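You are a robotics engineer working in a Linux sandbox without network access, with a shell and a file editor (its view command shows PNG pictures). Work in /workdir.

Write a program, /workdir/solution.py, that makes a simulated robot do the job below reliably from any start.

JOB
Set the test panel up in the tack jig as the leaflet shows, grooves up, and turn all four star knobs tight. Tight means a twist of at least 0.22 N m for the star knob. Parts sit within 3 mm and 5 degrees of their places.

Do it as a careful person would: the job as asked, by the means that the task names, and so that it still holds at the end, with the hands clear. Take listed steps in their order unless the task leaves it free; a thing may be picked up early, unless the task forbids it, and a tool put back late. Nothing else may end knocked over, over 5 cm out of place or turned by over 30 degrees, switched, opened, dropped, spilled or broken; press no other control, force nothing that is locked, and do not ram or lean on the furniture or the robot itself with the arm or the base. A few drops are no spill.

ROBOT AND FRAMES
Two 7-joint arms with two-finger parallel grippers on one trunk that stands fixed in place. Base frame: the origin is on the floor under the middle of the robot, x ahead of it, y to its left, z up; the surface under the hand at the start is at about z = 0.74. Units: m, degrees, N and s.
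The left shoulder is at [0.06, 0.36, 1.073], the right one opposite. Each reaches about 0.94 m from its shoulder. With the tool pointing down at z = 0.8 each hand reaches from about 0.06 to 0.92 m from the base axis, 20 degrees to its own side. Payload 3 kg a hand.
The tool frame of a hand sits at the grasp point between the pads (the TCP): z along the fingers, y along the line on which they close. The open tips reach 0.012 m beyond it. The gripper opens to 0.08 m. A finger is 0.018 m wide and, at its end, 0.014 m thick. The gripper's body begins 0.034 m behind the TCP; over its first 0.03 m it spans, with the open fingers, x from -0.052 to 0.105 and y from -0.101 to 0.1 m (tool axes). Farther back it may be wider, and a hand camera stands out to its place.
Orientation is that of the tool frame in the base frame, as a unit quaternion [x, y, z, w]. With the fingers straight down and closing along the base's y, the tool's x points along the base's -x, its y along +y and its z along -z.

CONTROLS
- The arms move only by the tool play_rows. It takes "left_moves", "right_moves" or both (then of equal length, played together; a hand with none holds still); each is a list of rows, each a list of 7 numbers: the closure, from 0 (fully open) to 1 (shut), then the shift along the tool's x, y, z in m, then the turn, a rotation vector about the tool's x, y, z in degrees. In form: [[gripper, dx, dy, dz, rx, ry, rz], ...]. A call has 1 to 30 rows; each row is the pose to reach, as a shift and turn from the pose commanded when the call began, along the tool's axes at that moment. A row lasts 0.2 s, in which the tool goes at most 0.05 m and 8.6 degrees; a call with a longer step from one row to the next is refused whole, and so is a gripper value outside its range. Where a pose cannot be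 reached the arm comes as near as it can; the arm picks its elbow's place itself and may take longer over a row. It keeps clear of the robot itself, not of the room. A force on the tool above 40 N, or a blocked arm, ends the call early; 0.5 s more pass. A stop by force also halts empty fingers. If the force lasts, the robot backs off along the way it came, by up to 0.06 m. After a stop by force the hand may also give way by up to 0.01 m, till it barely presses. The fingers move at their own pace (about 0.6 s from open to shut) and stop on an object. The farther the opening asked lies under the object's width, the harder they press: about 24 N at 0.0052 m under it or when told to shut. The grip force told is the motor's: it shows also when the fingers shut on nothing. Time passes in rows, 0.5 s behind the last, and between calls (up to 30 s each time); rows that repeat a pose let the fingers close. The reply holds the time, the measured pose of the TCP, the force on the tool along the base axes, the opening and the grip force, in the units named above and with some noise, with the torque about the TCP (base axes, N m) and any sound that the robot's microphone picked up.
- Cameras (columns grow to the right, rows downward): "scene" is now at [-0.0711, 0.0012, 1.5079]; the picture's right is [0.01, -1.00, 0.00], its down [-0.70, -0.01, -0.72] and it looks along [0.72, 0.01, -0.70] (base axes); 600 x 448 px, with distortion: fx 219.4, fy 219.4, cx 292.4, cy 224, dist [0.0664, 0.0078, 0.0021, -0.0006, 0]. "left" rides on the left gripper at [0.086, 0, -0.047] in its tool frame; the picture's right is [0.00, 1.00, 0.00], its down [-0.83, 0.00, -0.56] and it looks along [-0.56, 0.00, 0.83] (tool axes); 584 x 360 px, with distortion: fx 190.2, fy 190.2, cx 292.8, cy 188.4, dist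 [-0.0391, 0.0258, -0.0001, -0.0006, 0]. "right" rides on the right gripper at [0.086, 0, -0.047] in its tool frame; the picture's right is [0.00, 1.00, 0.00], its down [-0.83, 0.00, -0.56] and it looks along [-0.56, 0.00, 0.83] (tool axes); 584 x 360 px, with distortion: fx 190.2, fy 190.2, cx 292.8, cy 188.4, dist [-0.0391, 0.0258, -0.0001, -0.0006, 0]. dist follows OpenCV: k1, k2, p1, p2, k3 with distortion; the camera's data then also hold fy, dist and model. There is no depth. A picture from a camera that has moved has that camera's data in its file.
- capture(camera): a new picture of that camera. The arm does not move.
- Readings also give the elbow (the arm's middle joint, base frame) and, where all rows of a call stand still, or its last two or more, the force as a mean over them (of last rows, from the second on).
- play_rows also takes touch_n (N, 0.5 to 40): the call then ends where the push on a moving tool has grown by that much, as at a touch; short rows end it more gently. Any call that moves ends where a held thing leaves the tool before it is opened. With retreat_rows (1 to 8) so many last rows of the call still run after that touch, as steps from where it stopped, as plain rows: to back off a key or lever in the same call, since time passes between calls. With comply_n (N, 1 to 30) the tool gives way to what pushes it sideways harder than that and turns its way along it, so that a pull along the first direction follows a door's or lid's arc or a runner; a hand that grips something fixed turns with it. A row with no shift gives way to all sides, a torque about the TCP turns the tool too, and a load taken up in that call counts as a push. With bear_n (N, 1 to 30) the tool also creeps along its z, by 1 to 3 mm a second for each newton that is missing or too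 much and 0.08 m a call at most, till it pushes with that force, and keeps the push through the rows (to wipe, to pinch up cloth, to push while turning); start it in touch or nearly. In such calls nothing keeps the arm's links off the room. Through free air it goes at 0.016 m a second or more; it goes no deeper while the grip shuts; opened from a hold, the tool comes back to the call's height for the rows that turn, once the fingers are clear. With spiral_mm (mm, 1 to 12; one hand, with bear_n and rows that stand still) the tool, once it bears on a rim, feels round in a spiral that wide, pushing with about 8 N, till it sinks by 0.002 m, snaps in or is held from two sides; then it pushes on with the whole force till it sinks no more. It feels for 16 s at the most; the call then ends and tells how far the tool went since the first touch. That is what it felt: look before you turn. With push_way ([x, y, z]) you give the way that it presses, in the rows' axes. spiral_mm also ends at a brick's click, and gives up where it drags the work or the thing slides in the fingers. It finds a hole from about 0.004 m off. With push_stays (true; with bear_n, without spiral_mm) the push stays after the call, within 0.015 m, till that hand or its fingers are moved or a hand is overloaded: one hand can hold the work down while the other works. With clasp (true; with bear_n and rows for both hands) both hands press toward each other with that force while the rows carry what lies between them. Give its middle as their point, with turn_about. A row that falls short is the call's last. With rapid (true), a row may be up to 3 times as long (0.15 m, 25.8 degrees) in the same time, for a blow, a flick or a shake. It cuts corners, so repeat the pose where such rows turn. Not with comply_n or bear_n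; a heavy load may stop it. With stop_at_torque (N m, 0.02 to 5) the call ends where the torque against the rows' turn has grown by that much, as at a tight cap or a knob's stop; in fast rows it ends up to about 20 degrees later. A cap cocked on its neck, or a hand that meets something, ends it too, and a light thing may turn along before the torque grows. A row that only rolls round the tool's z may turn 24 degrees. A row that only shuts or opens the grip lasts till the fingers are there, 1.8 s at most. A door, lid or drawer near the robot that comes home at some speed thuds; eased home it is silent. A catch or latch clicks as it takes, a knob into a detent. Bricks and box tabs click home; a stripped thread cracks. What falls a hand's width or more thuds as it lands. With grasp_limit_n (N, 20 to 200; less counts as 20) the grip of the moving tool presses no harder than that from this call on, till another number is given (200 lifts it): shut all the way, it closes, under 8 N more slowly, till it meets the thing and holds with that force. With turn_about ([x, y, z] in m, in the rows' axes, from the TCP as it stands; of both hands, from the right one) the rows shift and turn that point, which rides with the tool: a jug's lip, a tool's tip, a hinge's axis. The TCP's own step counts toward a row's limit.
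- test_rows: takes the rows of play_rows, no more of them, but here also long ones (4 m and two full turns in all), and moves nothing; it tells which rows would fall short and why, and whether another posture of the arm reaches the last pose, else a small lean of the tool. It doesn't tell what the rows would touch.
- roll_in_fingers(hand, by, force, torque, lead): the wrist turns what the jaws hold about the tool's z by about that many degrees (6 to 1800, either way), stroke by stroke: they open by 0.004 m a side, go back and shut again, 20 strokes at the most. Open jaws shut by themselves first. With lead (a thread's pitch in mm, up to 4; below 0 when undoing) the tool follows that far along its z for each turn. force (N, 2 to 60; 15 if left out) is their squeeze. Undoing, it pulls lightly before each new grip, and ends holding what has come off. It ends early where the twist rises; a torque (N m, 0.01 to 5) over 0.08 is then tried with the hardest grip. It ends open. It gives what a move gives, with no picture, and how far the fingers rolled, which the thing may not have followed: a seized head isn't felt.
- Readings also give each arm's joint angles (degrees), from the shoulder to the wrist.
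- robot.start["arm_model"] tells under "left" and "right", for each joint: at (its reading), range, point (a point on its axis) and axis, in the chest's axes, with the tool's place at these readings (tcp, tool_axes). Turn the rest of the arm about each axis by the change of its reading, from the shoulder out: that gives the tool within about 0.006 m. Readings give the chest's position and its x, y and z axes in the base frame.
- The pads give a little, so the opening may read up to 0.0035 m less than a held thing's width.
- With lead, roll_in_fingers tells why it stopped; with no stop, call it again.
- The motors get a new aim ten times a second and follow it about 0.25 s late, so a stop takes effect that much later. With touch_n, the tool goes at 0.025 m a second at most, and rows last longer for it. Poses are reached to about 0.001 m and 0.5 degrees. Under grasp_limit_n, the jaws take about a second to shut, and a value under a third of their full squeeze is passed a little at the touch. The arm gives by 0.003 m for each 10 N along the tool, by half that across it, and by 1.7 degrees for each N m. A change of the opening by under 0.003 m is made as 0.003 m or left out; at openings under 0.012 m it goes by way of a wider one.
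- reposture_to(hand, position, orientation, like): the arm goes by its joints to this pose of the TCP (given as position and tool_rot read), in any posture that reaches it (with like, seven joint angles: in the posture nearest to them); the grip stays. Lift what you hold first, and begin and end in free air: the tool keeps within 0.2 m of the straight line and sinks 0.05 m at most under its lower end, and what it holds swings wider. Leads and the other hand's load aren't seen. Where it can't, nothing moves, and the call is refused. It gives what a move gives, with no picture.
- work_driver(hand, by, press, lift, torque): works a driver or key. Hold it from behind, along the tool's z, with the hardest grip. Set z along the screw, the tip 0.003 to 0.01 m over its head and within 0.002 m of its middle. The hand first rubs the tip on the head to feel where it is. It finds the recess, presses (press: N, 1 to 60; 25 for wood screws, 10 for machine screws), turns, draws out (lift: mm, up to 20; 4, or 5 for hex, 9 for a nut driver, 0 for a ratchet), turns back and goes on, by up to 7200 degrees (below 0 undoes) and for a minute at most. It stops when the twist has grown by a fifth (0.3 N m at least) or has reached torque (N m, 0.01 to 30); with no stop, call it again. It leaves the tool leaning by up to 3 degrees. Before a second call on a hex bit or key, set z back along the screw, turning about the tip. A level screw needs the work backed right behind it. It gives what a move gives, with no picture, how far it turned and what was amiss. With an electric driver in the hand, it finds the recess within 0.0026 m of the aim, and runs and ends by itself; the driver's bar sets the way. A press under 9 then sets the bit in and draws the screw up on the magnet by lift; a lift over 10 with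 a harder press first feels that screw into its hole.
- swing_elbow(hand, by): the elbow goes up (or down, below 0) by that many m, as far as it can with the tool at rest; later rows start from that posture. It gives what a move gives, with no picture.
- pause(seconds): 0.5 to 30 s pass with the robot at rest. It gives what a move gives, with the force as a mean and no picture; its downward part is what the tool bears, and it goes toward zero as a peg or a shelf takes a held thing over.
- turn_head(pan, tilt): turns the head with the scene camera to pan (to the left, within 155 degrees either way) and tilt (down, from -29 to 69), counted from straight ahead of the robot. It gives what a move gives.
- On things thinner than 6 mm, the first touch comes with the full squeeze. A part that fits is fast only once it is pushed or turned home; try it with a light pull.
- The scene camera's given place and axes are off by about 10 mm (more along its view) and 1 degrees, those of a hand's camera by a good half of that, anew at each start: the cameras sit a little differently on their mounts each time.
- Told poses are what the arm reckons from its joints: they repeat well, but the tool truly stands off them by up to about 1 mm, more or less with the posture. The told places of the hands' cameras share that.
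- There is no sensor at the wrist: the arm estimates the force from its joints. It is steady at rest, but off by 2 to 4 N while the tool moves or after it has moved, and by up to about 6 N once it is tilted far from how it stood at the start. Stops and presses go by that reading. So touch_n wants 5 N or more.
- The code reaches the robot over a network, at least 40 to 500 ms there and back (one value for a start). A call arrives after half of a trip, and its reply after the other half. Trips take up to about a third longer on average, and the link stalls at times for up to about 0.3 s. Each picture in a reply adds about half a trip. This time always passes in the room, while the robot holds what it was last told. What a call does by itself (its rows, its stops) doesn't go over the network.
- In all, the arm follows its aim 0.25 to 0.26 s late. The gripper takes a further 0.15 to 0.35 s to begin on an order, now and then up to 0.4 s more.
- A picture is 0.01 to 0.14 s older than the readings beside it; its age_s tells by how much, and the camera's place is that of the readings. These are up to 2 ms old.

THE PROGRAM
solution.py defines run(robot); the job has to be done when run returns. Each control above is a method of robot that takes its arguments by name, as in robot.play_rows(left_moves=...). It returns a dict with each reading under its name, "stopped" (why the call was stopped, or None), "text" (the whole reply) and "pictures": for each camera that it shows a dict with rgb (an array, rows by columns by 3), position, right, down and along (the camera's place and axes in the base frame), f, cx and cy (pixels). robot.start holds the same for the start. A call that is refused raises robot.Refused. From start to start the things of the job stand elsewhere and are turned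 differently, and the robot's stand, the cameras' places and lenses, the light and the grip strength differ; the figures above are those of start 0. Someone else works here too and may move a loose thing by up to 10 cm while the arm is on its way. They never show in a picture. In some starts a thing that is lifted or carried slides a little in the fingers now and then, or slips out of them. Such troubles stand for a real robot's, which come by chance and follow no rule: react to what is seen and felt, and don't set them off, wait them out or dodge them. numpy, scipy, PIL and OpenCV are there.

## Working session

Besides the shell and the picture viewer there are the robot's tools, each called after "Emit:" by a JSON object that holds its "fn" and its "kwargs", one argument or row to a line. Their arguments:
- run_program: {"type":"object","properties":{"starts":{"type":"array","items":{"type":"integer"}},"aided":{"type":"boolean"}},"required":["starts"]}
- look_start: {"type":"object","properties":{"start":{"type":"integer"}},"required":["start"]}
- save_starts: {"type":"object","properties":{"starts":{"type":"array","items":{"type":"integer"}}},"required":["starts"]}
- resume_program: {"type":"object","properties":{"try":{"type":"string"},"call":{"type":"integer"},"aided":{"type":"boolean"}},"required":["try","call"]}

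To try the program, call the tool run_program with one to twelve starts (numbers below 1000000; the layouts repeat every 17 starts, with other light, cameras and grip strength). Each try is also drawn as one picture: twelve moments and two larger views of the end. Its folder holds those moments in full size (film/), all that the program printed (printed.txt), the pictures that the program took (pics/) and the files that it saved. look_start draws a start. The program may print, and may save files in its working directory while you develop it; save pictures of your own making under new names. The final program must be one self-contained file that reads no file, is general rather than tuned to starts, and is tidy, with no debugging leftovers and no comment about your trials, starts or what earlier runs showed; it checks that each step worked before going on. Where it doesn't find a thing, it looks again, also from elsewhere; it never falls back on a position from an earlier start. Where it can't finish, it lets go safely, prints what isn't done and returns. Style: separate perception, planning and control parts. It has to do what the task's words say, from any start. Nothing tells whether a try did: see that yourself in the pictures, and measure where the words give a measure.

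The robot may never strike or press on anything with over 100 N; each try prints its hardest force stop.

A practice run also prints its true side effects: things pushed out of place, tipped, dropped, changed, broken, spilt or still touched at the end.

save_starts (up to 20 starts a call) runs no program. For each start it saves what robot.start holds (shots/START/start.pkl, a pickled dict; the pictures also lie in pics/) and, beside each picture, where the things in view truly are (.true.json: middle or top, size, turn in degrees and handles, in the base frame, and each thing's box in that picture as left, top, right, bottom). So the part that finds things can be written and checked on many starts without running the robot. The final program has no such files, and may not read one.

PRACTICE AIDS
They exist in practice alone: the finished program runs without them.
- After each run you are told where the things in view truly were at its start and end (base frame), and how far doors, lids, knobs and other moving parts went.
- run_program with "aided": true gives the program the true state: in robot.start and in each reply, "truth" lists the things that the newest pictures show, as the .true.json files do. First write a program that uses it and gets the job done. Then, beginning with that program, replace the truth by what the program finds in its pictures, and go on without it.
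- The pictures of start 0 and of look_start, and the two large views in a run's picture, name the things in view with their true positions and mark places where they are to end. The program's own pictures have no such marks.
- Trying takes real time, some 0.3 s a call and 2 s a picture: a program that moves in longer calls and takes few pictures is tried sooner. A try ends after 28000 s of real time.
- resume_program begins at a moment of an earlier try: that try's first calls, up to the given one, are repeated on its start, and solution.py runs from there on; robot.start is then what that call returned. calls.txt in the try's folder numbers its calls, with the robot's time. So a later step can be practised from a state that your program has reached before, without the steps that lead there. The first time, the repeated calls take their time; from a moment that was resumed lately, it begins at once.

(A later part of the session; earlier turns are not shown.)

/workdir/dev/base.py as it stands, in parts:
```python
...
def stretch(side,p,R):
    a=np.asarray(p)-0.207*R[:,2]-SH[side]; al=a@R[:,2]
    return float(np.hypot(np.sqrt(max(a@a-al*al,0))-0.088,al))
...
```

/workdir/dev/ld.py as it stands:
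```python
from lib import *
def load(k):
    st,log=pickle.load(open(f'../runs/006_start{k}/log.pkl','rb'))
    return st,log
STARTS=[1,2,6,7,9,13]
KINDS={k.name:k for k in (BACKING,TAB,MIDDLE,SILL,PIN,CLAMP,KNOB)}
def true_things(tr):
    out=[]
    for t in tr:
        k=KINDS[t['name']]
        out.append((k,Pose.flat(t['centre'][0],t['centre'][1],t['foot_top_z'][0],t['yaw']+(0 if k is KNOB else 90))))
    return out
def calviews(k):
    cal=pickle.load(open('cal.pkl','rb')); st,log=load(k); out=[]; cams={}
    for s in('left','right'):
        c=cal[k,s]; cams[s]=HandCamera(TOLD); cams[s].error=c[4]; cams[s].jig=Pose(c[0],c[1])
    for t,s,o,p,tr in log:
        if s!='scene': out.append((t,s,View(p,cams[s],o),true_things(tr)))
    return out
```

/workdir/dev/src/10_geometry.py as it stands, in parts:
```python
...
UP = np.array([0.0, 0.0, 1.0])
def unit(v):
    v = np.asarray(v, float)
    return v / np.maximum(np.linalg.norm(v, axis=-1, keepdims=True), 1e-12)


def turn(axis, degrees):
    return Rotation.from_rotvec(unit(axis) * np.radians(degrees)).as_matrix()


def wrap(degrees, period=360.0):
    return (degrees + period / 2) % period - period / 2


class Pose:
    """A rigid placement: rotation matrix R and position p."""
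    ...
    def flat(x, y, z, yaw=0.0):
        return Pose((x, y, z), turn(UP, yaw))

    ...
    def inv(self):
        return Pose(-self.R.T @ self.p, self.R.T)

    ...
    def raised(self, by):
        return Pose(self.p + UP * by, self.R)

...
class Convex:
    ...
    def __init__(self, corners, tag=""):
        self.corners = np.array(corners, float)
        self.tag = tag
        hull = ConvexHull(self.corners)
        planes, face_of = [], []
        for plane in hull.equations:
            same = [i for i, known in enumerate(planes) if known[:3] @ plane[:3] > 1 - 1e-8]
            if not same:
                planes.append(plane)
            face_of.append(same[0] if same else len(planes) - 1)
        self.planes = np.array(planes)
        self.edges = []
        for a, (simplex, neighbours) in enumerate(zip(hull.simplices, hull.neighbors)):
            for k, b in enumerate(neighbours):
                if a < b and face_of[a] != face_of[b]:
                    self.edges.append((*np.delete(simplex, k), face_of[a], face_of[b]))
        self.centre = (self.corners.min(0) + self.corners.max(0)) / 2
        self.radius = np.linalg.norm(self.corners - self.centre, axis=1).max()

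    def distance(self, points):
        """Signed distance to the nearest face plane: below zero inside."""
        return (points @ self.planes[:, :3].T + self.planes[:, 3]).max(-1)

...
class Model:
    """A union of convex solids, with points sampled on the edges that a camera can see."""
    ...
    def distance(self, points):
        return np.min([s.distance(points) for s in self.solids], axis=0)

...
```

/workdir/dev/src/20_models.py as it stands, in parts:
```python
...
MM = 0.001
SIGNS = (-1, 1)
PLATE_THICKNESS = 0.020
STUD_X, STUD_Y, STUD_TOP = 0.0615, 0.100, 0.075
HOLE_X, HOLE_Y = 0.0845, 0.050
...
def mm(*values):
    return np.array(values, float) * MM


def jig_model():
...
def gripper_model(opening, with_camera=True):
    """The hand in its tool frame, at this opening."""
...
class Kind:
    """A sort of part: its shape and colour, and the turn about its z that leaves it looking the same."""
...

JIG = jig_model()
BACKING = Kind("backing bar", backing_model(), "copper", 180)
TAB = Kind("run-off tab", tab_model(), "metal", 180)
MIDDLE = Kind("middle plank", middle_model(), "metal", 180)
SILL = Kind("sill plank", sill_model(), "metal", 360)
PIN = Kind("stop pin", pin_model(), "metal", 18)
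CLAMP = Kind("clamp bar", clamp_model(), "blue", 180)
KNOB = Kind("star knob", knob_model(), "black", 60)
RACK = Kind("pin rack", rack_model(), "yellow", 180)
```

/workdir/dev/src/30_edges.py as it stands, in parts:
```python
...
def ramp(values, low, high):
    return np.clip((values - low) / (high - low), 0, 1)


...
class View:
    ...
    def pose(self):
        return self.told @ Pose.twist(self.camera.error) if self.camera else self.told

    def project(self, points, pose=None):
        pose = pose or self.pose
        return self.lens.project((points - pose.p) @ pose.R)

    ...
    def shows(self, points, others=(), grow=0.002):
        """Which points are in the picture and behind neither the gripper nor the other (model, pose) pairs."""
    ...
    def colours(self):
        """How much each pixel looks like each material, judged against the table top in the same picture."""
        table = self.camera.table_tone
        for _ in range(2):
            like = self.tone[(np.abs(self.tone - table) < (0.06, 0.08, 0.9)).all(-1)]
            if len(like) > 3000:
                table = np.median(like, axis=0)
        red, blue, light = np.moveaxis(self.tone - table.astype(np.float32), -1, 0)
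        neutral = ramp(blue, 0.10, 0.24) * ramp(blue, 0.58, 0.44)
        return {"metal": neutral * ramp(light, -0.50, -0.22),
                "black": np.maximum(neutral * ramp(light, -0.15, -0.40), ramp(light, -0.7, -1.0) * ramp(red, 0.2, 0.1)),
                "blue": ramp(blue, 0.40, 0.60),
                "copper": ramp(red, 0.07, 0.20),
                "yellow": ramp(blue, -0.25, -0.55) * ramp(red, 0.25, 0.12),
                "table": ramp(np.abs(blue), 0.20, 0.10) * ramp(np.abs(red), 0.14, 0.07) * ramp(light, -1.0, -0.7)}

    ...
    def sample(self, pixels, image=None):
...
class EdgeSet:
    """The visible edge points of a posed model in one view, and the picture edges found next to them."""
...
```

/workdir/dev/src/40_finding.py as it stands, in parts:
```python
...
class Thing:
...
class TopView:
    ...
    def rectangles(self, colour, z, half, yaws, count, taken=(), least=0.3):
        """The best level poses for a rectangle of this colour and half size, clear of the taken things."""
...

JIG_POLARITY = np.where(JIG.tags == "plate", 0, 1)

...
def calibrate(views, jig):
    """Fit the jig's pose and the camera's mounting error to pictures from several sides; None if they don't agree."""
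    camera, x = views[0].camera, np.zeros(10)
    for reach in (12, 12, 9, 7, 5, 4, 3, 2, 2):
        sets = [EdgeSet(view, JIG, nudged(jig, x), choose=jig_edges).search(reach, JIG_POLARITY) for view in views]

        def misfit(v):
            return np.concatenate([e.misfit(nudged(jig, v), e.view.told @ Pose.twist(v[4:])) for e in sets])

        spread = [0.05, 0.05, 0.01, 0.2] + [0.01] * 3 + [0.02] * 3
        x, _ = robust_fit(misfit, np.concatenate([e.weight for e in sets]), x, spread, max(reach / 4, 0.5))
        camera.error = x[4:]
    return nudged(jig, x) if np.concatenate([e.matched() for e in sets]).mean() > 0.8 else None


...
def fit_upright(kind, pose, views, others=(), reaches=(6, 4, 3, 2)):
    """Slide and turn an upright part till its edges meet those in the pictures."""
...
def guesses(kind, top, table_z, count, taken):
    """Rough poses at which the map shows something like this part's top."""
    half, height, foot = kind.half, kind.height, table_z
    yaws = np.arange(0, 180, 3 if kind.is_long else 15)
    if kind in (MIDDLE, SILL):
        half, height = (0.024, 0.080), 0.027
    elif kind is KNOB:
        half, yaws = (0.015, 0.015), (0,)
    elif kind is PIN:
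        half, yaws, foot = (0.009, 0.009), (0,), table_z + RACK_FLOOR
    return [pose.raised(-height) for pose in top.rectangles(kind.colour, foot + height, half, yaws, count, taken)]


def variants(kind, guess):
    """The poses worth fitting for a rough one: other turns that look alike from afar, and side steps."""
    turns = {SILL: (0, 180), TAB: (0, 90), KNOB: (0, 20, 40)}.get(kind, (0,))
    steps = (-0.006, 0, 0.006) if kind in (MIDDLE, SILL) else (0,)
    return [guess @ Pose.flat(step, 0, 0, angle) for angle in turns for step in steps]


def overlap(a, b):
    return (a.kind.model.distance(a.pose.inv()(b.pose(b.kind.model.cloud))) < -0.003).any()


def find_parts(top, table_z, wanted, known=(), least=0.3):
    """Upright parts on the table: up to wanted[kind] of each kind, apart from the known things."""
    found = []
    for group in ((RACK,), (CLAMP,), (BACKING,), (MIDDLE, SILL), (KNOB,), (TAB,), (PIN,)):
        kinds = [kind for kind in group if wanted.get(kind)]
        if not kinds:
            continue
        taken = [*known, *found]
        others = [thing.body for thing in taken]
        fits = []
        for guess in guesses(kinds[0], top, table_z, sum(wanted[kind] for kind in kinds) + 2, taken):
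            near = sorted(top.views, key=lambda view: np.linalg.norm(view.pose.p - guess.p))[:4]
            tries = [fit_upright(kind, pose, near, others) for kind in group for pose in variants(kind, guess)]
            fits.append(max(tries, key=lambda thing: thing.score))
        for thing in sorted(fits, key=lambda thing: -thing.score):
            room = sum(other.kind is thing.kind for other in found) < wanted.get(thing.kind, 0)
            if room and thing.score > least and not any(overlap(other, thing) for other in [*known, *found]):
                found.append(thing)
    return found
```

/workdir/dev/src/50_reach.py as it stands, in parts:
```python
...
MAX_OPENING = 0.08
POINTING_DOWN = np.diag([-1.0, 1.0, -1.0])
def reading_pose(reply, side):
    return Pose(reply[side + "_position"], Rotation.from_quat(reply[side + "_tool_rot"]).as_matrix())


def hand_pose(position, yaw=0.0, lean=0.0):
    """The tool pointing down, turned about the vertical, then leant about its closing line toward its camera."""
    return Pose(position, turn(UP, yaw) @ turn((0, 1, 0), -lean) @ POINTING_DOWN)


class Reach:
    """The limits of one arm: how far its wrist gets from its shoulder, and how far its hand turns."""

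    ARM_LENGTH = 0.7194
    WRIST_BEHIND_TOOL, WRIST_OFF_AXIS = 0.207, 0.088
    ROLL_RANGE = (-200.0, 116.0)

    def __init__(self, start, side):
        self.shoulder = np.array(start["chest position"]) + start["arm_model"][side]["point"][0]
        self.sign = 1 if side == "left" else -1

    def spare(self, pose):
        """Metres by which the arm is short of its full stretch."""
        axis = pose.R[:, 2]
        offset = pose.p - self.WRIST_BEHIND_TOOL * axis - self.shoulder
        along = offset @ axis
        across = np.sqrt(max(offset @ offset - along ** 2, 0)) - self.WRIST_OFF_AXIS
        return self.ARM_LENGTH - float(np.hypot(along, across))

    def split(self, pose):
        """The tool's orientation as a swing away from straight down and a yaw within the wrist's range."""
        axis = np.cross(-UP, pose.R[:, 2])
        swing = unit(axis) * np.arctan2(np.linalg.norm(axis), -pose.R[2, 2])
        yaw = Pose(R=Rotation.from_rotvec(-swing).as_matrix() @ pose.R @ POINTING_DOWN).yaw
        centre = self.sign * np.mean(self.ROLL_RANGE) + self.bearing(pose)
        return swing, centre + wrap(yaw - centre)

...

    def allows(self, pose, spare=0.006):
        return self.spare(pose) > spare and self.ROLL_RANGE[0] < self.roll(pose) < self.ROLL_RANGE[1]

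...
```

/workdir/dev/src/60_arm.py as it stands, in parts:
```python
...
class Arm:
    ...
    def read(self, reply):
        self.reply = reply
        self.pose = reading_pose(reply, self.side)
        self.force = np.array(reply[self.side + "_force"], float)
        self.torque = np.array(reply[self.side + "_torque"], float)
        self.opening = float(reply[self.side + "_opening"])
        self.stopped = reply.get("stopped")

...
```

View /workdir/v/m.png

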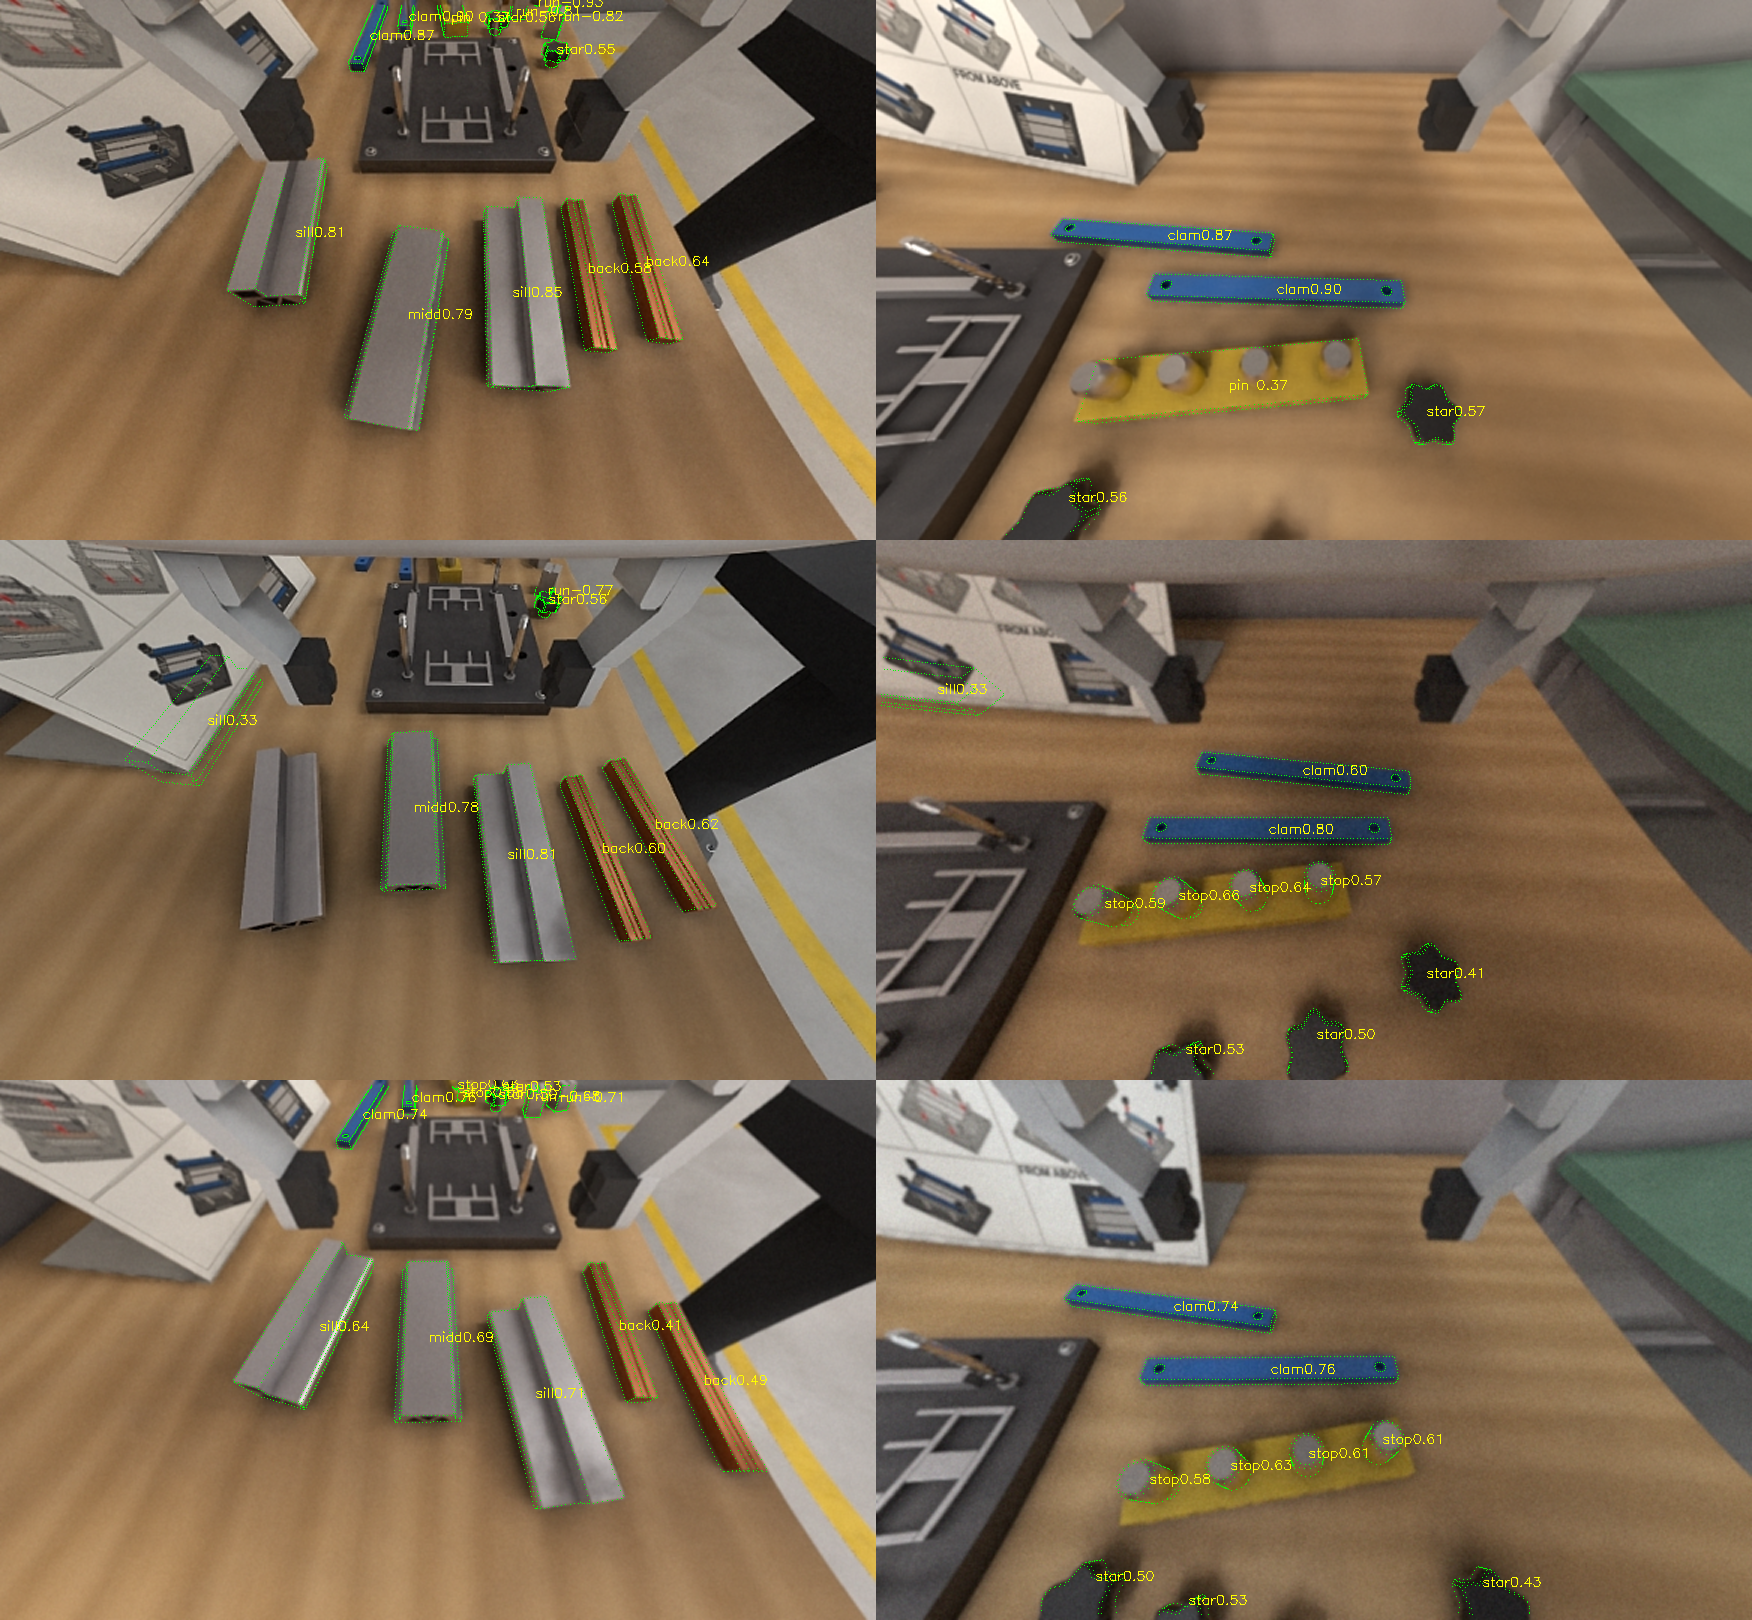

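```bash
cd /workdir/dev; python - <<'EOF'
p='src/30_edges.py'; s=open(p).read()
s=s.replace('"metal": neutral * ramp(light, -0.50, -0.22)','"metal": neutral * ramp(light, -0.70, -0.35)')
open(p,'w').write(s)
p='src/40_finding.py'; s=open(p).read()
a=s.index('def find_parts(')
s=s[:a]+'''def on_table(thing, views, others):
    """From 0 to 1: how much of what shows round the part's foot is table top or rack."""
    (a, b), steps = thing.kind.half + 0.010, np.linspace(-1, 1, 12)
    ring = thing.pose([point for t in steps for s in SIGNS for point in ((s * a, t * b, 0), (t * a, s * b, 0))])
    shares = [view.sample(view.project(ring[view.shows(ring, [thing.body, *others])]),
                          view.colours["table"] + view.colours["yellow"]) for view in views]
    shares = np.concatenate(shares)
    return float(ramp(shares.mean(), 0.3, 0.6)) if len(shares) else 1.0


def find_parts(top, table_z, wanted, known=(), least=0.27):
    """Upright parts on the table: up to wanted[kind] of each kind, apart from the known things."""
    found = []
    for group in ((CLAMP,), (BACKING,), (MIDDLE, SILL), (KNOB,), (TAB,), (PIN,), (RACK,)):
        kinds = [kind for kind in group if wanted.get(kind)]
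        if not kinds:
            continue
        taken = [thing for thing in (*known, *found) if {thing.kind, kinds[0]} != {PIN, RACK}]
        others = [thing.body for thing in (*known, *found)]
        fits = []
        for guess in guesses(kinds[0], top, table_z, sum(wanted[kind] for kind in kinds) + 4, taken):
            near = sorted(top.views, key=lambda view: np.linalg.norm(view.pose.p - guess.p))[:4]
            if on_table(Thing(kinds[0], guess), near, others) > 0.2:
                tries = [fit_upright(kind, pose, near, others) for kind in group for pose in variants(kind, guess)]
                fits.append(max(tries, key=lambda thing: thing.score))
                fits[-1].score *= on_table(fits[-1], near, others)
        for thing in sorted(fits, key=lambda thing: -thing.score):
            room = sum(other.kind is thing.kind for other in found) < wanted.get(thing.kind, 0)
            if room and thing.score > least and not any(overlap(other, thing) for other in taken):
                found.append(thing)
                taken.append(thing)
    return found
'''
s=s.replace("return [pose.raised(-height) for pose in top.rectangles(kind.colour, foot + height, half, yaws, count, taken)]",
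"return [pose.raised(-height) for pose in top.rectangles(kind.colour, foot + height, half, yaws, count, taken, 0.2)]")
open(p,'w').write(s)
EOF
sed -i 's/print(f. {f.kind.name\[:6\]} {f.score:.2f} {e};.,end=..)/print(f" {f.kind.name[:6]} {f.score:.2f}{chr(33) if e==chr(45) and f.kind is not KNOB else str()}",end="")/' t_find.py; python t_find.py
```

```text
start 1 jig [0.75  0.043 0.76 ] 0 0.7
20 11.7
 clamp  0.84 clamp  0.80 backin 0.43 backin 0.36 sill p 0.67 middle 0.59 sill p 0.56 star k 0.57 star k 0.56 star k 0.47 star k 0.45 run-of 0.83 run-of 0.77 run-of 0.76 run-of 0.58 stop p 0.60 stop p 0.56 stop p 0.56 stop p 0.55 pin ra 0.56
start 2 jig [0.755 0.048 0.76 ] 0 0.5
19 10.9
 clamp  0.86 clamp  0.85 backin 0.52 backin 0.31 sill p 0.78 middle 0.78 sill p 0.67 star k 0.50 star k 0.44 star k 0.43 run-of 0.82 run-of 0.69 run-of 0.64 run-of 0.52 stop p 0.63 stop p 0.63 stop p 0.62 stop p 0.61 pin ra 0.49
start 6 jig [0.753 0.053 0.76 ] 0 0.4
20 11.6
 clamp  0.92 clamp  0.89 backin 0.60 backin 0.59 sill p 0.85 sill p 0.85 middle 0.83 star k 0.60 star k 0.59 star k 0.57 star k 0.52 run-of 0.84 run-of 0.83 run-of 0.77 run-of 0.66 stop p 0.68 stop p 0.62 stop p 0.60 stop p 0.58 pin ra 0.58
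start 7 jig [0.755 0.045 0.76 ] 3 0.6
20 14.0
 clamp  0.90 clamp  0.87 backin 0.64 backin 0.58 sill p 0.85 sill p 0.81 middle 0.79 star k 0.57 star k 0.56 star k 0.55 star k 0.51 run-of 0.93 run-of 0.82 run-of 0.81 run-of 0.81 stop p 0.66 stop p 0.65 stop p 0.65 stop p 0.59 pin ra 0.54
start 9 jig [0.755 0.043 0.76 ] 0 0.5
20 11.5
 clamp  0.76 clamp  0.74 backin 0.49 backin 0.41 sill p 0.71 middle 0.69 sill p 0.64 star k 0.53 star k 0.53 star k 0.50 star k 0.43 run-of 0.84 run-of 0.71 run-of 0.68 run-of 0.63 stop p 0.63 stop p 0.61 stop p 0.61 stop p 0.58 pin ra 0.41
start 13 jig [0.748 0.053 0.76 ] 0 0.5
20 11.6
 clamp  0.80 clamp  0.60 backin 0.62 backin 0.60 sill p 0.81 sill p 0.78 middle 0.78 star k 0.56 star k 0.53 star k 0.50 star k 0.41 run-of 0.87 run-of 0.81 run-of 0.77 run-of 0.57 stop p 0.66 stop p 0.64 stop p 0.59 stop p 0.57 pin ra 0.40
```

```bash
cd /workdir/dev; cat > src/52_plan.py <<'EOF'
# ======================================================================
# Planning: the leaflet's steps, grips and clear ways
# ======================================================================

@dataclass(eq=False)
class Slot:
    """A part's place in the jig. It first meets the jig or its neighbours `entry` metres above that place."""
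    kind: Kind
    place: Pose
    entry: float
    name: str


def leaflet():
    """The steps in their order; within a step, the places that the right arm can't reach come first."""
    depths, ends = {1: "far", -1: "near"}, {1: "left", -1: "right"}
    corners = [(a, b, f"{depths[a]} {ends[b]}") for b in (1, -1) for a in (1, -1)]
    return [
        [Slot(BACKING, Pose((a * 0.027, 0, 0)), 0.005, depths[a]) for a in (1, -1)],
        [Slot(TAB, Pose((a * 0.022, b * 0.096, 0)), 0.005, name) for a, b, name in corners],
        [Slot(MIDDLE, Pose((0, 0, 0.015)), 0.022, "")],
        [Slot(SILL, Pose.flat(a * 0.0475, 0, 0.015, 90 - 90 * a), 0.022, depths[a]) for a in (-1, 1)],
        [Slot(PIN, Pose((a * HOLE_X, b * HOLE_Y, -0.016)), 0.016, name) for a, b, name in corners],
        [Slot(CLAMP, Pose((a * STUD_X, 0, 0.053)), 0.022, depths[a]) for a in (1, -1)],
        [Slot(KNOB, Pose((a * STUD_X, b * STUD_Y, 0.065)), 0.010, name) for a, b, name in corners],
    ]


@dataclass(eq=False)
class Grip:
    """A way to hold a part: the tool's pose in the part's frame, and the width between the pads."""
    tool: Pose
    width: float
    cost: float


def grip_at(kind, x, y, tip, top, yaw, lean, width, cost):
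    """Pads closing along `yaw` on faces that end at height `top`, with their lowest corner at height `tip`."""
    sin, cos = np.sin(np.radians(lean)), np.cos(np.radians(lean))
    height = tip + 0.012 * cos + 0.009 * abs(sin)
    patch = np.stack(np.meshgrid(np.linspace(-0.009, 0.009, 19), [0], np.linspace(-0.007, 0.012, 20)), -1).reshape(-1, 3)
    patch = hand_pose((0, 0, height), yaw, lean)(patch)
    centre = patch[patch[:, 2] < top].mean(0)
    tool = hand_pose((x - centre[0], y - centre[1], height), yaw, lean)
    body = Model.distance_to([s for s in gripper_model(round(width, 3)).solids if s.tag == "body"], tool.inv()(kind.model.cloud))
    return Grip(tool, width, cost) if body.min() > 0.003 else None


@lru_cache(maxsize=None)
def grips(kind):
    """The grips worth trying on this kind of part. A lean below zero lifts the camera, which shows the work best."""
    if kind.is_long:
        x, tip, top, width = {BACKING: (0, 2.5, 15, 18), MIDDLE: (0, 2.5, 11, 54), SILL: (14, 24, 38, 22), CLAMP: (0, 2, 12, 22)}[kind]
        best = -22 if kind is CLAMP else -10
        rows = [(x, y, tip, top, yaw, lean, width, (y / 15) ** 2 + ((lean - best) / 20) ** 2)
                for y in (0, -10, 10, -20, 20) for lean in (10, 0, -10, -16, -22, -28, -34)
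                for yaw in ((90, -90) if kind is SILL else (90,))]
    elif kind is TAB:
        rows = [(0, 0, tip, 37, yaw, lean, width, ((tip - 22) / 8) ** 2 + ((lean + 10) / 20) ** 2)
                for tip in (19, 22, 25, 28) for lean in (20, 10, 0, -10, -20) for yaw, width in ((0, 30), (90, 26))]
    elif kind is PIN:
        rows = [(0, 0, tip, 49, 0, lean, 22, ((tip - 35) / 7) ** 2 + ((lean + 10) / 25) ** 2)
                for tip in (35, 38, 41, 43) for lean in (12, 0, -8, -14, -20, -26, -32)]
    else:
        rows = [(0, 0, 13, 26, 0, lean, 34, (lean / 15) ** 2) for lean in (0, -8, -14, -20, 8, 14)]
    made = [grip_at(kind, *mm(x, y, tip, top), yaw, lean, width * MM, cost) for x, y, tip, top, yaw, lean, width, cost in rows]
    return [grip for grip in made if grip]


class Obstacles:
    """The surfaces of the things on the table, as points."""

    def __init__(self, things, table_z):
        self.table_z = table_z
        self.points = np.vstack([thing.pose(thing.kind.model.cloud) for thing in things])
        self.points = self.points[self.points[:, 2] > table_z + 0.001]

    def near(self, point, radius):
        return self.points[np.linalg.norm(self.points[:, :2] - point[:2], axis=1) < radius]

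    def clearance(self, tool, opening, points):
        """The least gap between the hand and the points; what lies lower than the finger tips doesn't count."""
        model = gripper_model(round(opening, 3))
        bottom = tool(model.corners)[:, 2].min()
        local = tool.inv()(points[points[:, 2] > bottom - 0.001])
        gaps = [0.05]
        for solid in model.solids:
            close = local[(np.abs(local - solid.centre) < solid.extent + 0.012).all(1)]
            gaps.append(solid.distance(close).min(initial=0.05) - (0.001 if solid.tag == "body" else 0))
        return min(gaps) if bottom > self.table_z else -1.0

    @cached_property
    def relief(self):
        """The greatest height within about a centimetre, on a grid of 5 mm."""
        heights = np.full((300, 400), self.table_z, np.float32)
        np.maximum.at(heights, self.cell(self.points), self.points[:, 2])
        return cv2.dilate(heights, np.ones((5, 5)))

    @staticmethod
    def cell(points):
        return tuple(np.clip(((points[:, :2] + (0, 1)) / 0.005).astype(int), 0, (299, 399)).T)

    def rise_needed(self, tools, body):
        """How far the tools must be raised for the body (points in the tool's frame) to pass over everything."""
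        points = np.vstack([tool(body) for tool in tools])
        return float((self.relief[self.cell(points)] - points[:, 2]).max())


@dataclass(eq=False)
class Stand:
    """Where the tool stands to take or leave a part, and how wide it opens there."""
    part: Pose
    tool: Pose
    opening: float
    cost: float


def best_stand(reach, grip, options, obstacles, gaps, rise):
    """The cheapest of the (part pose, cost) options at which the arm can hold this grip, and also `rise` above it."""
    best, points = None, None
    ranked = []
    for part, cost in options:
        tool = part @ grip.tool
        spare = min(reach.spare(tool), reach.spare(tool.raised(rise)))
        if spare > reach.LEAST_SPARE and reach.allows(tool):
            roll = reach.roll(tool) - np.mean(reach.ROLL_RANGE)
            ranked.append((cost + ramp(spare, 0.035, 0.006) ** 2 + 0.3 * (roll / 150) ** 4, part, tool))
    for cost, part, tool in sorted(ranked, key=lambda row: row[0]):
        if best and cost >= best.cost:
            break
        points = obstacles.near(part.p, 0.15) if points is None else points
        for gap in gaps:
            opening = min(grip.width + 2 * gap, MAX_OPENING)
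            clearance = obstacles.clearance(tool, opening, points)
            total = cost + 2 * ramp(clearance, 0.006, 0.001) ** 2 + (gaps[0] - gap) * 100
            if clearance > 0.001 and (best is None or total < best.cost):
                best = Stand(part, tool, opening, total)
    return best


@dataclass(eq=False)
class Transfer:
    side: str
    thing: Thing
    grip: Grip
    take: Stand
    leave: Stand

    @property
    def cost(self):
        return self.grip.cost + self.take.cost + self.leave.cost


HOVER = 0.085


class Bench:
    """What is known of the table: the jig, the loose things and the parts that are in their slots."""

    def __init__(self, reaches, jig, loose):
        self.reaches = reaches
        self.jig = Thing(JIG, jig)
        self.table_z = jig.p[2] - PLATE_THICKNESS
        self.loose = loose
        self.fitted = {}

    def things(self, without=None):
        return [thing for thing in (self.jig, *self.loose, *self.fitted.values()) if thing is not without]

    def bodies(self, without=None):
        return [thing.body for thing in self.things(without)]

    def obstacles(self, without=None):
        return Obstacles(self.things(without), self.table_z)

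    def slot_options(self, slot):
        """The (pose, cost) at which a part may be let go in its slot; a pin may slide the last of the way alone."""
        place = self.jig.pose @ slot.place
        if slot.kind is PIN:
            return [((place @ Pose.flat(0, 0, 0, half + extra)).raised(up), 300 * up + abs(extra) / 20)
                    for half in (0, 180) for extra in (0, -4, 4) for up in (0, 0.004, 0.008, 0.011)]
        return [(place @ symmetry, 0.0) for symmetry in slot.kind.symmetries]

    def transfers(self, things, options, sides=("left", "right")):
        """The best way for each arm to move each thing to one of the (pose, cost) options, cheapest first."""
        plans = []
        for thing in things:
            obstacles = self.obstacles(thing)
            poses = [(thing.pose @ symmetry, 0.0) for symmetry in thing.kind.symmetries]
            for side in sides:
                reach, best = self.reaches[side], None
                for grip in sorted(grips(thing.kind), key=lambda grip: grip.cost):
                    if best and grip.cost >= best.cost:
                        break
                    take = best_stand(reach, grip, poses, obstacles, (0.008, 0.005, 0.003), HOVER)
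                    leave = take and best_stand(reach, grip, options, obstacles, (0.0025,), 0.06)
                    if leave and (best is None or Transfer(side, thing, grip, take, leave).cost < best.cost):
                        best = Transfer(side, thing, grip, take, leave)
                plans += [best] if best else []
        return sorted(plans, key=lambda plan: plan.cost)
EOF
python - <<'EOF'
import re
p='src/10_geometry.py'; s=open(p).read()
s=s.replace('''        self.radius = np.linalg.norm(self.corners - self.centre, axis=1).max()
''','''        self.extent = np.ptp(self.corners, axis=0) / 2
        self.radius = np.linalg.norm(self.corners - self.centre, axis=1).max()
''')
open(p,'w').write(s)
p='src/52_plan.py'; s=open(p).read()
s=s.replace('''    body = Model.distance_to([s for s in gripper_model(round(width, 3)).solids if s.tag == "body"], tool.inv()(kind.model.cloud))
    return Grip(tool, width, cost) if body.min() > 0.003 else None''','''    part = tool.inv()(kind.model.cloud)
    gap = min(solid.distance(part).min() for solid in gripper_model(round(width, 3)).solids if solid.tag == "body")
    return Grip(tool, width, cost) if gap > 0.003 else None''')
open(p,'w').write(s)
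p='src/50_reach.py'; s=open(p).read()
s=s.replace("    ARM_LENGTH = 0.7194\n","    ARM_LENGTH, LEAST_SPARE = 0.7194, 0.006\n")
s=s.replace('''    def allows(self, pose, spare=0.006):
        return self.spare(pose) > spare and''','''    def allows(self, pose):
        return self.spare(pose) > self.LEAST_SPARE and''')
open(p,'w').write(s)
p='src/20_models.py'; s=open(p).read()
s=s.replace("JIG = jig_model()",'JIG = Kind("jig", jig_model(), "black", 180)')
open(p,'w').write(s)
p='src/40_finding.py'; s=open(p).read()
s=s.replace('np.where(JIG.tags == "plate", 0, 1)','np.where(JIG.model.tags == "plate", 0, 1)').replace("EdgeSet(view, JIG, nudged","EdgeSet(view, JIG.model, nudged")
open(p,'w').write(s)
EOF
sed -i "s/^JK=.*/JK=JIG/" t_find.py
cat > t_plan.py <<'EOF'
from ld import *
import time,sys
k=int(sys.argv[1])
cv=calviews(k); st,log=load(k)
th=[Thing(kk,p) for kk,p in cv[-1][3]]
th+=[Thing(KNOB,Pose.flat(.6+.05*i,-.47,.74)) for i in range(3)]
B=Bench({s:Reach(st,s) for s in('left','right')},Pose.flat(.755,.05,.76),th)
def desc(p):
    r=B.reaches[p.side]
    lean=lambda T:np.degrees(np.arcsin(T.R[2,0]))
    return f"{p.side} at {p.thing.pose.p[:2].round(2)} cost {p.grip.cost:.1f}+{p.take.cost:.1f}+{p.leave.cost:.1f} grip {(p.grip.tool.p*1000).round()} up {lean(p.leave.tool):.0f} yaw {r.split(p.take.tool)[1]:.0f}->{r.split(p.leave.tool)[1]:.0f} spare {r.spare(p.take.tool)*1000:.0f},{r.spare(p.leave.tool)*1000:.0f} open {p.take.opening*1000:.0f}"
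for step in leaflet():
    for slot in step:
        t=time.time()
        cand=[x for x in B.loose if x.kind is slot.kind]
        pl=B.transfers(cand,B.slot_options(slot))
        place=B.jig.pose@slot.place
        if not pl:
            x=cand[0]; old=x.pose; x.pose=Pose.flat(.585,.1,.74)
            pl=B.transfers([x],B.slot_options(slot)); print('  relay',end='')
        print(slot.kind.name[:5],slot.name,desc(pl[0]) if pl else None,f'raise {(pl[0].leave.part.p-place.p)[2]*1000:.0f}' if pl else '',round(time.time()-t,1))
        x=pl[0].thing if pl else cand[0]
        B.loose.remove(x); B.fitted[slot]=Thing(slot.kind,place)
EOF
python t_plan.py 1
```

```text
backi far left at [0.58 0.33] cost 0.0+0.0+0.5 grip [ 0.  1. 16.] up 10 yaw -96->90 spare 268,28 open 34 raise 0 0.6
  relaybacki near left at [0.58 0.1 ] cost 0.0+0.0+0.1 grip [ 0.  1. 16.] up 10 yaw -90->-90 spare 193,49 open 34 raise 0 0.3
run-o far left left at [ 0.6  -0.12] cost 0.0+0.0+0.1 grip [ 1.  0. 35.] up 10 yaw -10->-180 spare 41,87 open 46 raise 0 0.7
run-o near left left at [ 0.57 -0.2 ] cost 0.0+0.1+0.0 grip [ 1.  0. 35.] up 10 yaw -196->0 spare 68,62 open 46 raise 0 0.4
run-o far right right at [ 0.62 -0.24] cost 0.0+0.0+0.1 grip [ 1.  0. 35.] up 10 yaw 13->180 spare 188,51 open 46 raise 0 0.1
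run-o near right right at [ 0.6  -0.36] cost 0.0+0.0+0.1 grip [ 1.  0. 35.] up 10 yaw -7->0 spare 228,28 open 46 raise 0 0.0
middl  left at [0.77 0.3 ] cost 0.0+0.8+0.1 grip [ 0.  1. 16.] up 10 yaw 92->-90 spare 90,27 open 60 raise 0 0.2
sill  near left at [0.69 0.31] cost 0.0+0.0+0.0 grip [14.  1. 37.] up 10 yaw -85->-90 spare 174,83 open 38 raise 0 0.1
  relaysill  far None  0.4
  relaystop  far left left at [0.58 0.1 ] cost 1.3+0.0+5.4 grip [ 1.  0. 57.] up 14 yaw -72->-180 spare 180,27 open 38 raise 11 1.7
stop  near left right at [ 0.75 -0.32] cost 0.0+0.0+1.5 grip [ 1.  0. 48.] up 8 yaw 45->180 spare 88,60 open 38 raise 0 1.7
  relaystop  far right None  1.5
stop  near right right at [ 0.76 -0.38] cost 0.0+0.0+1.5 grip [ 1.  0. 48.] up 8 yaw 45->180 spare 83,117 open 38 raise 0 0.8
  relayclamp far None  0.7
  relayclamp near None  0.6
star  far left left at [ 0.57 -0.07] cost 0.0+0.0+0.2 grip [ 0.  0. 25.] up 0 yaw -111->-60 spare 129,22 open 50 raise 0 0.2
star  near left right at [ 0.6  -0.47] cost 0.3+0.0+0.3 grip [-1.  0. 26.] up -8 yaw 0->60 spare 270,20 open 50 raise 0 0.1
star  far right right at [ 0.65 -0.47] cost 0.3+0.0+0.5 grip [-1.  0. 26.] up -8 yaw 0->0 spare 222,16 open 50 raise 0 0.0
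star  near right right at [ 0.7  -0.47] cost 0.0+0.0+0.0 grip [ 0.  0. 25.] up 0 yaw 60->60 spare 149,102 open 50 raise 0 0.0
```

```bash
cd /workdir/dev; cat > t_roll.py <<'EOF'
from ld import *
st,_=load(1); print([ (round(a),round(b)) for a,b in st['arm_model']['left']['range']],[ (round(a),round(b)) for a,b in st['arm_model']['right']['range']])
log=pickle.load(open('../runs/004_start0/log.pkl','rb'))
def roll(r,pose,extra):
    axis=pose.R[:,2]; off=pose.p-0.207*axis-r.shoulder
    off=off-0.088*unit(off-axis*(off@axis)); d=min(np.linalg.norm(off),0.7193)
    beta=np.degrees(np.arccos((.3928**2+d*d-.3266**2)/(2*.3928*d)))+extra
    fore=turn(np.cross(UP,off),beta)@off
    q=fore@pose.R
    return np.degrees(np.arctan2(q[1],-q[0]))
for s,rep,c in log:
    if s=='scene': continue
    r=Reach(st,s); P=reading_pose(rep,s); j=rep[s+'_joint angles']
    if P.R[2,2]>-0.99: print(s,P.p.round(2),'j7',j[6],'j3',j[2],'old',round(r.roll(P)),'new',[round(-roll(r,P,e)) for e in(-12,0,12)])
EOF
python t_roll.py
```

```text
[(-164, 164), (-99, 99), (-164, 164), (6, 174), (-164, 164), (-33, 179), (-209, 119)] [(-164, 164), (-99, 99), (-164, 164), (6, 174), (-164, 164), (-33, 179), (-209, 119)]
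left [0.76 0.13 0.87] j7 18.2 j3 5.7 old 18 new [17, 17, 16]
left [0.68 0.05 0.87] j7 37.9 j3 -0.8 old 26 new [33, 36, 40]
left [0.75 0.15 0.88] j7 -70.5 j3 25.0 old -73 new [-79, -81, -84]
left [0.72 0.08 0.92] j7 -45.2 j3 13.2 old -67 new [-59, -56, -50]
left [0.72 0.08 0.92] j7 5.6 j3 18.3 old 23 new [8, 2, -5]
left [0.74 0.1  0.88] j7 94.7 j3 -3.4 old 111 new [103, 99, 95]
left [0.79 0.31 0.81] j7 94.6 j3 -16.7 old 94 new [99, 101, 104]
left [0.79 0.43 0.82] j7 -91.4 j3 25.9 old -95 new [-101, -103, -106]
left [0.68 0.36 0.82] j7 -85.5 j3 29.5 old -90 new [-99, -102, -107]
left [0.59 0.37 0.8 ] j7 -88.2 j3 31.3 old -91 new [-104, -108, -115]
right [0.66 0.05 0.89] j7 43.7 j3 5.4 old 34 new [-38, -39, -42]
right [ 0.76 -0.06  0.88] j7 -65.4 j3 29.5 old -67 new [74, 77, 81]
right [ 0.7  -0.    0.91] j7 14.0 j3 22.1 old 29 new [-15, -8, 0]
right [ 0.72 -0.24  0.84] j7 15.1 j3 1.2 old 10 new [-13, -13, -15]
right [ 0.64 -0.36  0.82] j7 1.5 j3 0.8 old 0 new [0, 0, 100]
right [ 0.7  -0.4   0.83] j7 -69.5 j3 37.3 old -74 new [87, 92, 99]Traceback (most recent call last):
  File "/workdir/dev/t_roll.py", line 13, in <module>
    r=Reach(st,s); P=reading_pose(rep,s); j=rep[s+'_joint angles']
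  File "/workdir/dev/src/50_reach.py", line 26, in __init__
    self.shoulder = np.array(start["chest position"]) + start["arm_model"][side]["point"][0]
                                                        ~~~~~~~~~~~~~~~~~~^^^^^^
KeyError: 'gripper'
```

```bash
cd /workdir/dev; python - <<'EOF'
p='src/50_reach.py'; s=open(p).read()
a=s.index('    def spare(self, pose):'); b=s.index('    def allows(')
s=s[:a]+'''    def wrist(self, pose):
        """From the shoulder to the middle of the wrist."""
        axis = pose.R[:, 2]
        offset = pose.p - self.WRIST_BEHIND_TOOL * axis - self.shoulder
        return offset - self.WRIST_OFF_AXIS * unit(offset - axis * (offset @ axis))

    def spare(self, pose):
        """Metres by which the arm is short of its full stretch."""
        return self.ARM_LENGTH - float(np.linalg.norm(self.wrist(pose)))

    def roll(self, pose):
        """About what the last joint reads at this pose, with the elbow up."""
        x, y, _ = (unit(self.wrist(pose)) - 0.5 * UP) @ pose.R
        centre = np.mean(self.ROLL_RANGE)
        return centre + wrap(-self.sign * np.degrees(np.arctan2(y, -x)) - centre)

    def split(self, pose):
        """The tool's orientation as a swing away from straight down and a yaw within the wrist's range."""
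        axis = np.cross(-UP, pose.R[:, 2])
        swing = unit(axis) * np.arctan2(np.linalg.norm(axis), -pose.R[2, 2])
        yaw = Pose(R=Rotation.from_rotvec(-swing).as_matrix() @ pose.R @ POINTING_DOWN).yaw
        x, y, _ = self.wrist(pose)
        about = self.sign * self.roll(pose) + np.degrees(np.arctan2(y, x))
        return swing, about + wrap(yaw - about)

'''+s[b:]
s=s.replace("ROLL_RANGE = (-200.0, 116.0)","ROLL_RANGE = (-200.0, 114.0)")
open(p,'w').write(s)
p='src/52_plan.py'; s=open(p).read()
s=s.replace("for lean in (10, 0, -10, -16, -22, -28, -34)","for lean in (18, 10, 0, -10, -16, -22, -28, -34)")
s=s.replace("for tip in (35, 38, 41, 43) for lean in (12, 0, -8, -14, -20, -26, -32)","for tip in (35, 38, 41, 43, 45) for lean in (12, 0, -8, -14, -20, -24, -28)")
open(p,'w').write(s)
EOF
cat > t_dbg.py <<'EOF'
from ld import *
st,_=load(1); R={s:Reach(st,s) for s in('left','right')}
B=Bench(R,Pose.flat(.755,.05,.76),[])
L=leaflet()
def show(slot,side,filt=lambda g:True):
    ob=B.obstacles()
    for g in grips(slot.kind):
        rows=[]
        for part,c in B.slot_options(slot):
            T=part@g.tool; r=R[side]
            if r.spare(T)>0.0 and -205<r.roll(T)<119: rows.append((ob.clearance(T,g.width+.005,ob.near(T.p,.15)),r.spare(T),r.spare(T.raised(.06)),r.roll(T),(part.p-(B.jig.pose@slot.place).p)[2]))
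        if rows and filt(g):
            b=max(rows); print(slot.kind.name[:5],slot.name,side,(g.tool.p*1000).round(),'up',round(np.degrees(np.arcsin(g.tool.R[2,0]))),'clr %.1f spare %.0f %.0f roll %.0f raise %.0f'%(b[0]*1e3,b[1]*1e3,b[2]*1e3,b[3],b[4]*1e3))
def fit(*steps):
    for i in steps:
        for s in L[i]: B.fitted[s]=Thing(s.kind,B.jig.pose@s.place)
fit(0,1,2)
show(L[3][1],'left',lambda g:abs(g.tool.p[1])<.006)
fit(3)
show(L[4][2],'right');
fit(4)
show(L[5][0],'left',lambda g:abs(g.tool.p[1])<.016); show(L[5][1],'right',lambda g:abs(g.tool.p[1])<.006)
EOF
python t_dbg.py
```

```text
sill  far left [14.  1. 38.] up -18 clr -4.6 spare 8 12 roll -83 raise 0
sill  far left [14.  1. 37.] up -10 clr 3.8 spare 0 3 roll -76 raise 0
sill  far left [14.  1. 37.] up 10 clr 49.0 spare 0 3 roll 104 raise 0
sill  far left [14.  1. 38.] up 16 clr 49.0 spare 6 10 roll 99 raise 0
sill  far left [14.  1. 38.] up 22 clr 49.0 spare 12 16 roll 93 raise 0
sill  far left [14.  2. 39.] up 28 clr 49.0 spare 16 21 roll 87 raise 0
sill  far left [14.  2. 39.] up 34 clr 49.0 spare 19 25 roll 82 raise 0
stop  far right right [ 1.  0. 49.] up 20 clr -4.2 spare 2 8 roll -144 raise 11
stop  far right right [ 2.  0. 50.] up 24 clr -4.7 spare 11 18 roll -140 raise 11
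stop  far right right [ 2.  0. 50.] up 28 clr -5.2 spare 17 24 roll -130 raise 11
stop  far right right [ 2.  0. 52.] up 20 clr -2.6 spare 3 9 roll -144 raise 11
stop  far right right [ 2.  0. 53.] up 24 clr -3.3 spare 12 18 roll -141 raise 11
stop  far right right [ 2.  0. 53.] up 28 clr -4.0 spare 22 29 roll -142 raise 11
stop  far right right [ 1.  0. 55.] up 20 clr -1.1 spare 3 9 roll -144 raise 11
stop  far right right [ 1.  0. 56.] up 24 clr -1.4 spare 12 18 roll -141 raise 11
stop  far right right [ 1.  0. 56.] up 28 clr -1.9 spare 20 27 roll -136 raise 11
stop  far right right [ 1.  0. 57.] up 20 clr 0.5 spare 3 8 roll -144 raise 11
stop  far right right [ 0.  0. 58.] up 24 clr -0.0 spare 11 17 roll -141 raise 11
stop  far right right [ 0.  0. 58.] up 28 clr -0.4 spare 19 26 roll -136 raise 11
stop  far right right [-1.  0. 59.] up 20 clr 2.3 spare 2 7 roll -145 raise 11
stop  far right right [-1.  0. 60.] up 24 clr 1.9 spare 10 16 roll -141 raise 11
stop  far right right [-0.  0. 60.] up 28 clr 1.3 spare 19 26 roll -136 raise 11
clamp far left [-0. -1. 16.] up -18 clr 6.5 spare 10 12 roll -83 raise 0
clamp far left [-0. -1. 15.] up -10 clr 49.0 spare 1 3 roll -76 raise 0
clamp far left [ 0.  1. 15.] up 10 clr 49.0 spare 1 3 roll 104 raise 0
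clamp far left [ 0.  1. 16.] up 16 clr 49.0 spare 8 10 roll 99 raise 0
clamp far left [ 0.  2. 16.] up 22 clr 49.0 spare 13 16 roll 93 raise 0
clamp far left [ 0.  2. 17.] up 28 clr 49.0 spare 18 21 roll 88 raise 0
clamp far left [ 0.  2. 17.] up 34 clr 49.0 spare 21 26 roll 82 raise 0
clamp far left [ -0. -11.  16.] up -18 clr 49.0 spare 13 15 roll -84 raise 0
clamp far left [ -0. -11.  15.] up -10 clr 49.0 spare 5 6 roll -76 raise 0
clamp far left [ 0. -9. 16.] up 16 clr 49.0 spare 5 7 roll 100 raise 0
clamp far left [ 0. -8. 16.] up 22 clr 49.0 spare 10 13 roll 94 raise 0
clamp far left [ 0. -8. 17.] up 28 clr 49.0 spare 15 18 roll 88 raise 0
clamp far left [ 0. -8. 17.] up 34 clr 49.0 spare 19 23 roll 83 raise 0
clamp far left [-0.  9. 16.] up -18 clr 7.3 spare 7 9 roll -82 raise 0
clamp far left [ 0. 11. 15.] up 10 clr 49.0 spare 5 6 roll 104 raise 0
clamp far left [ 0. 11. 16.] up 16 clr 49.0 spare 11 13 roll 98 raise 0
clamp far left [ 0. 12. 16.] up 22 clr 49.0 spare 16 19 roll 93 raise 0
clamp far left [ 0. 12. 17.] up 28 clr 49.0 spare 21 24 roll 87 raise 0
clamp far left [ 0. 12. 17.] up 34 clr 49.0 spare 24 28 roll 82 raise 0
clamp near right [-0. -1. 16.] up -18 clr 6.5 spare 82 85 roll -72 raise 0
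clamp near right [-0. -1. 15.] up -10 clr 49.0 spare 70 72 roll -65 raise 0
clamp near right [ 0.  0. 14.] up 0 clr 49.0 spare 52 52 roll -57 raise 0
clamp near right [ 0.  1. 15.] up 10 clr 49.0 spare 70 72 roll 115 raise 0
clamp near right [ 0.  1. 16.] up 16 clr 49.0 spare 79 82 roll 110 raise 0
clamp near right [ 0.  2. 16.] up 22 clr 49.0 spare 88 91 roll 103 raise 0
clamp near right [ 0.  2. 17.] up 28 clr 49.0 spare 95 99 roll 97 raise 0
clamp near right [ 0.  2. 17.] up 34 clr 49.0 spare 101 106 roll 90 raise 0
```

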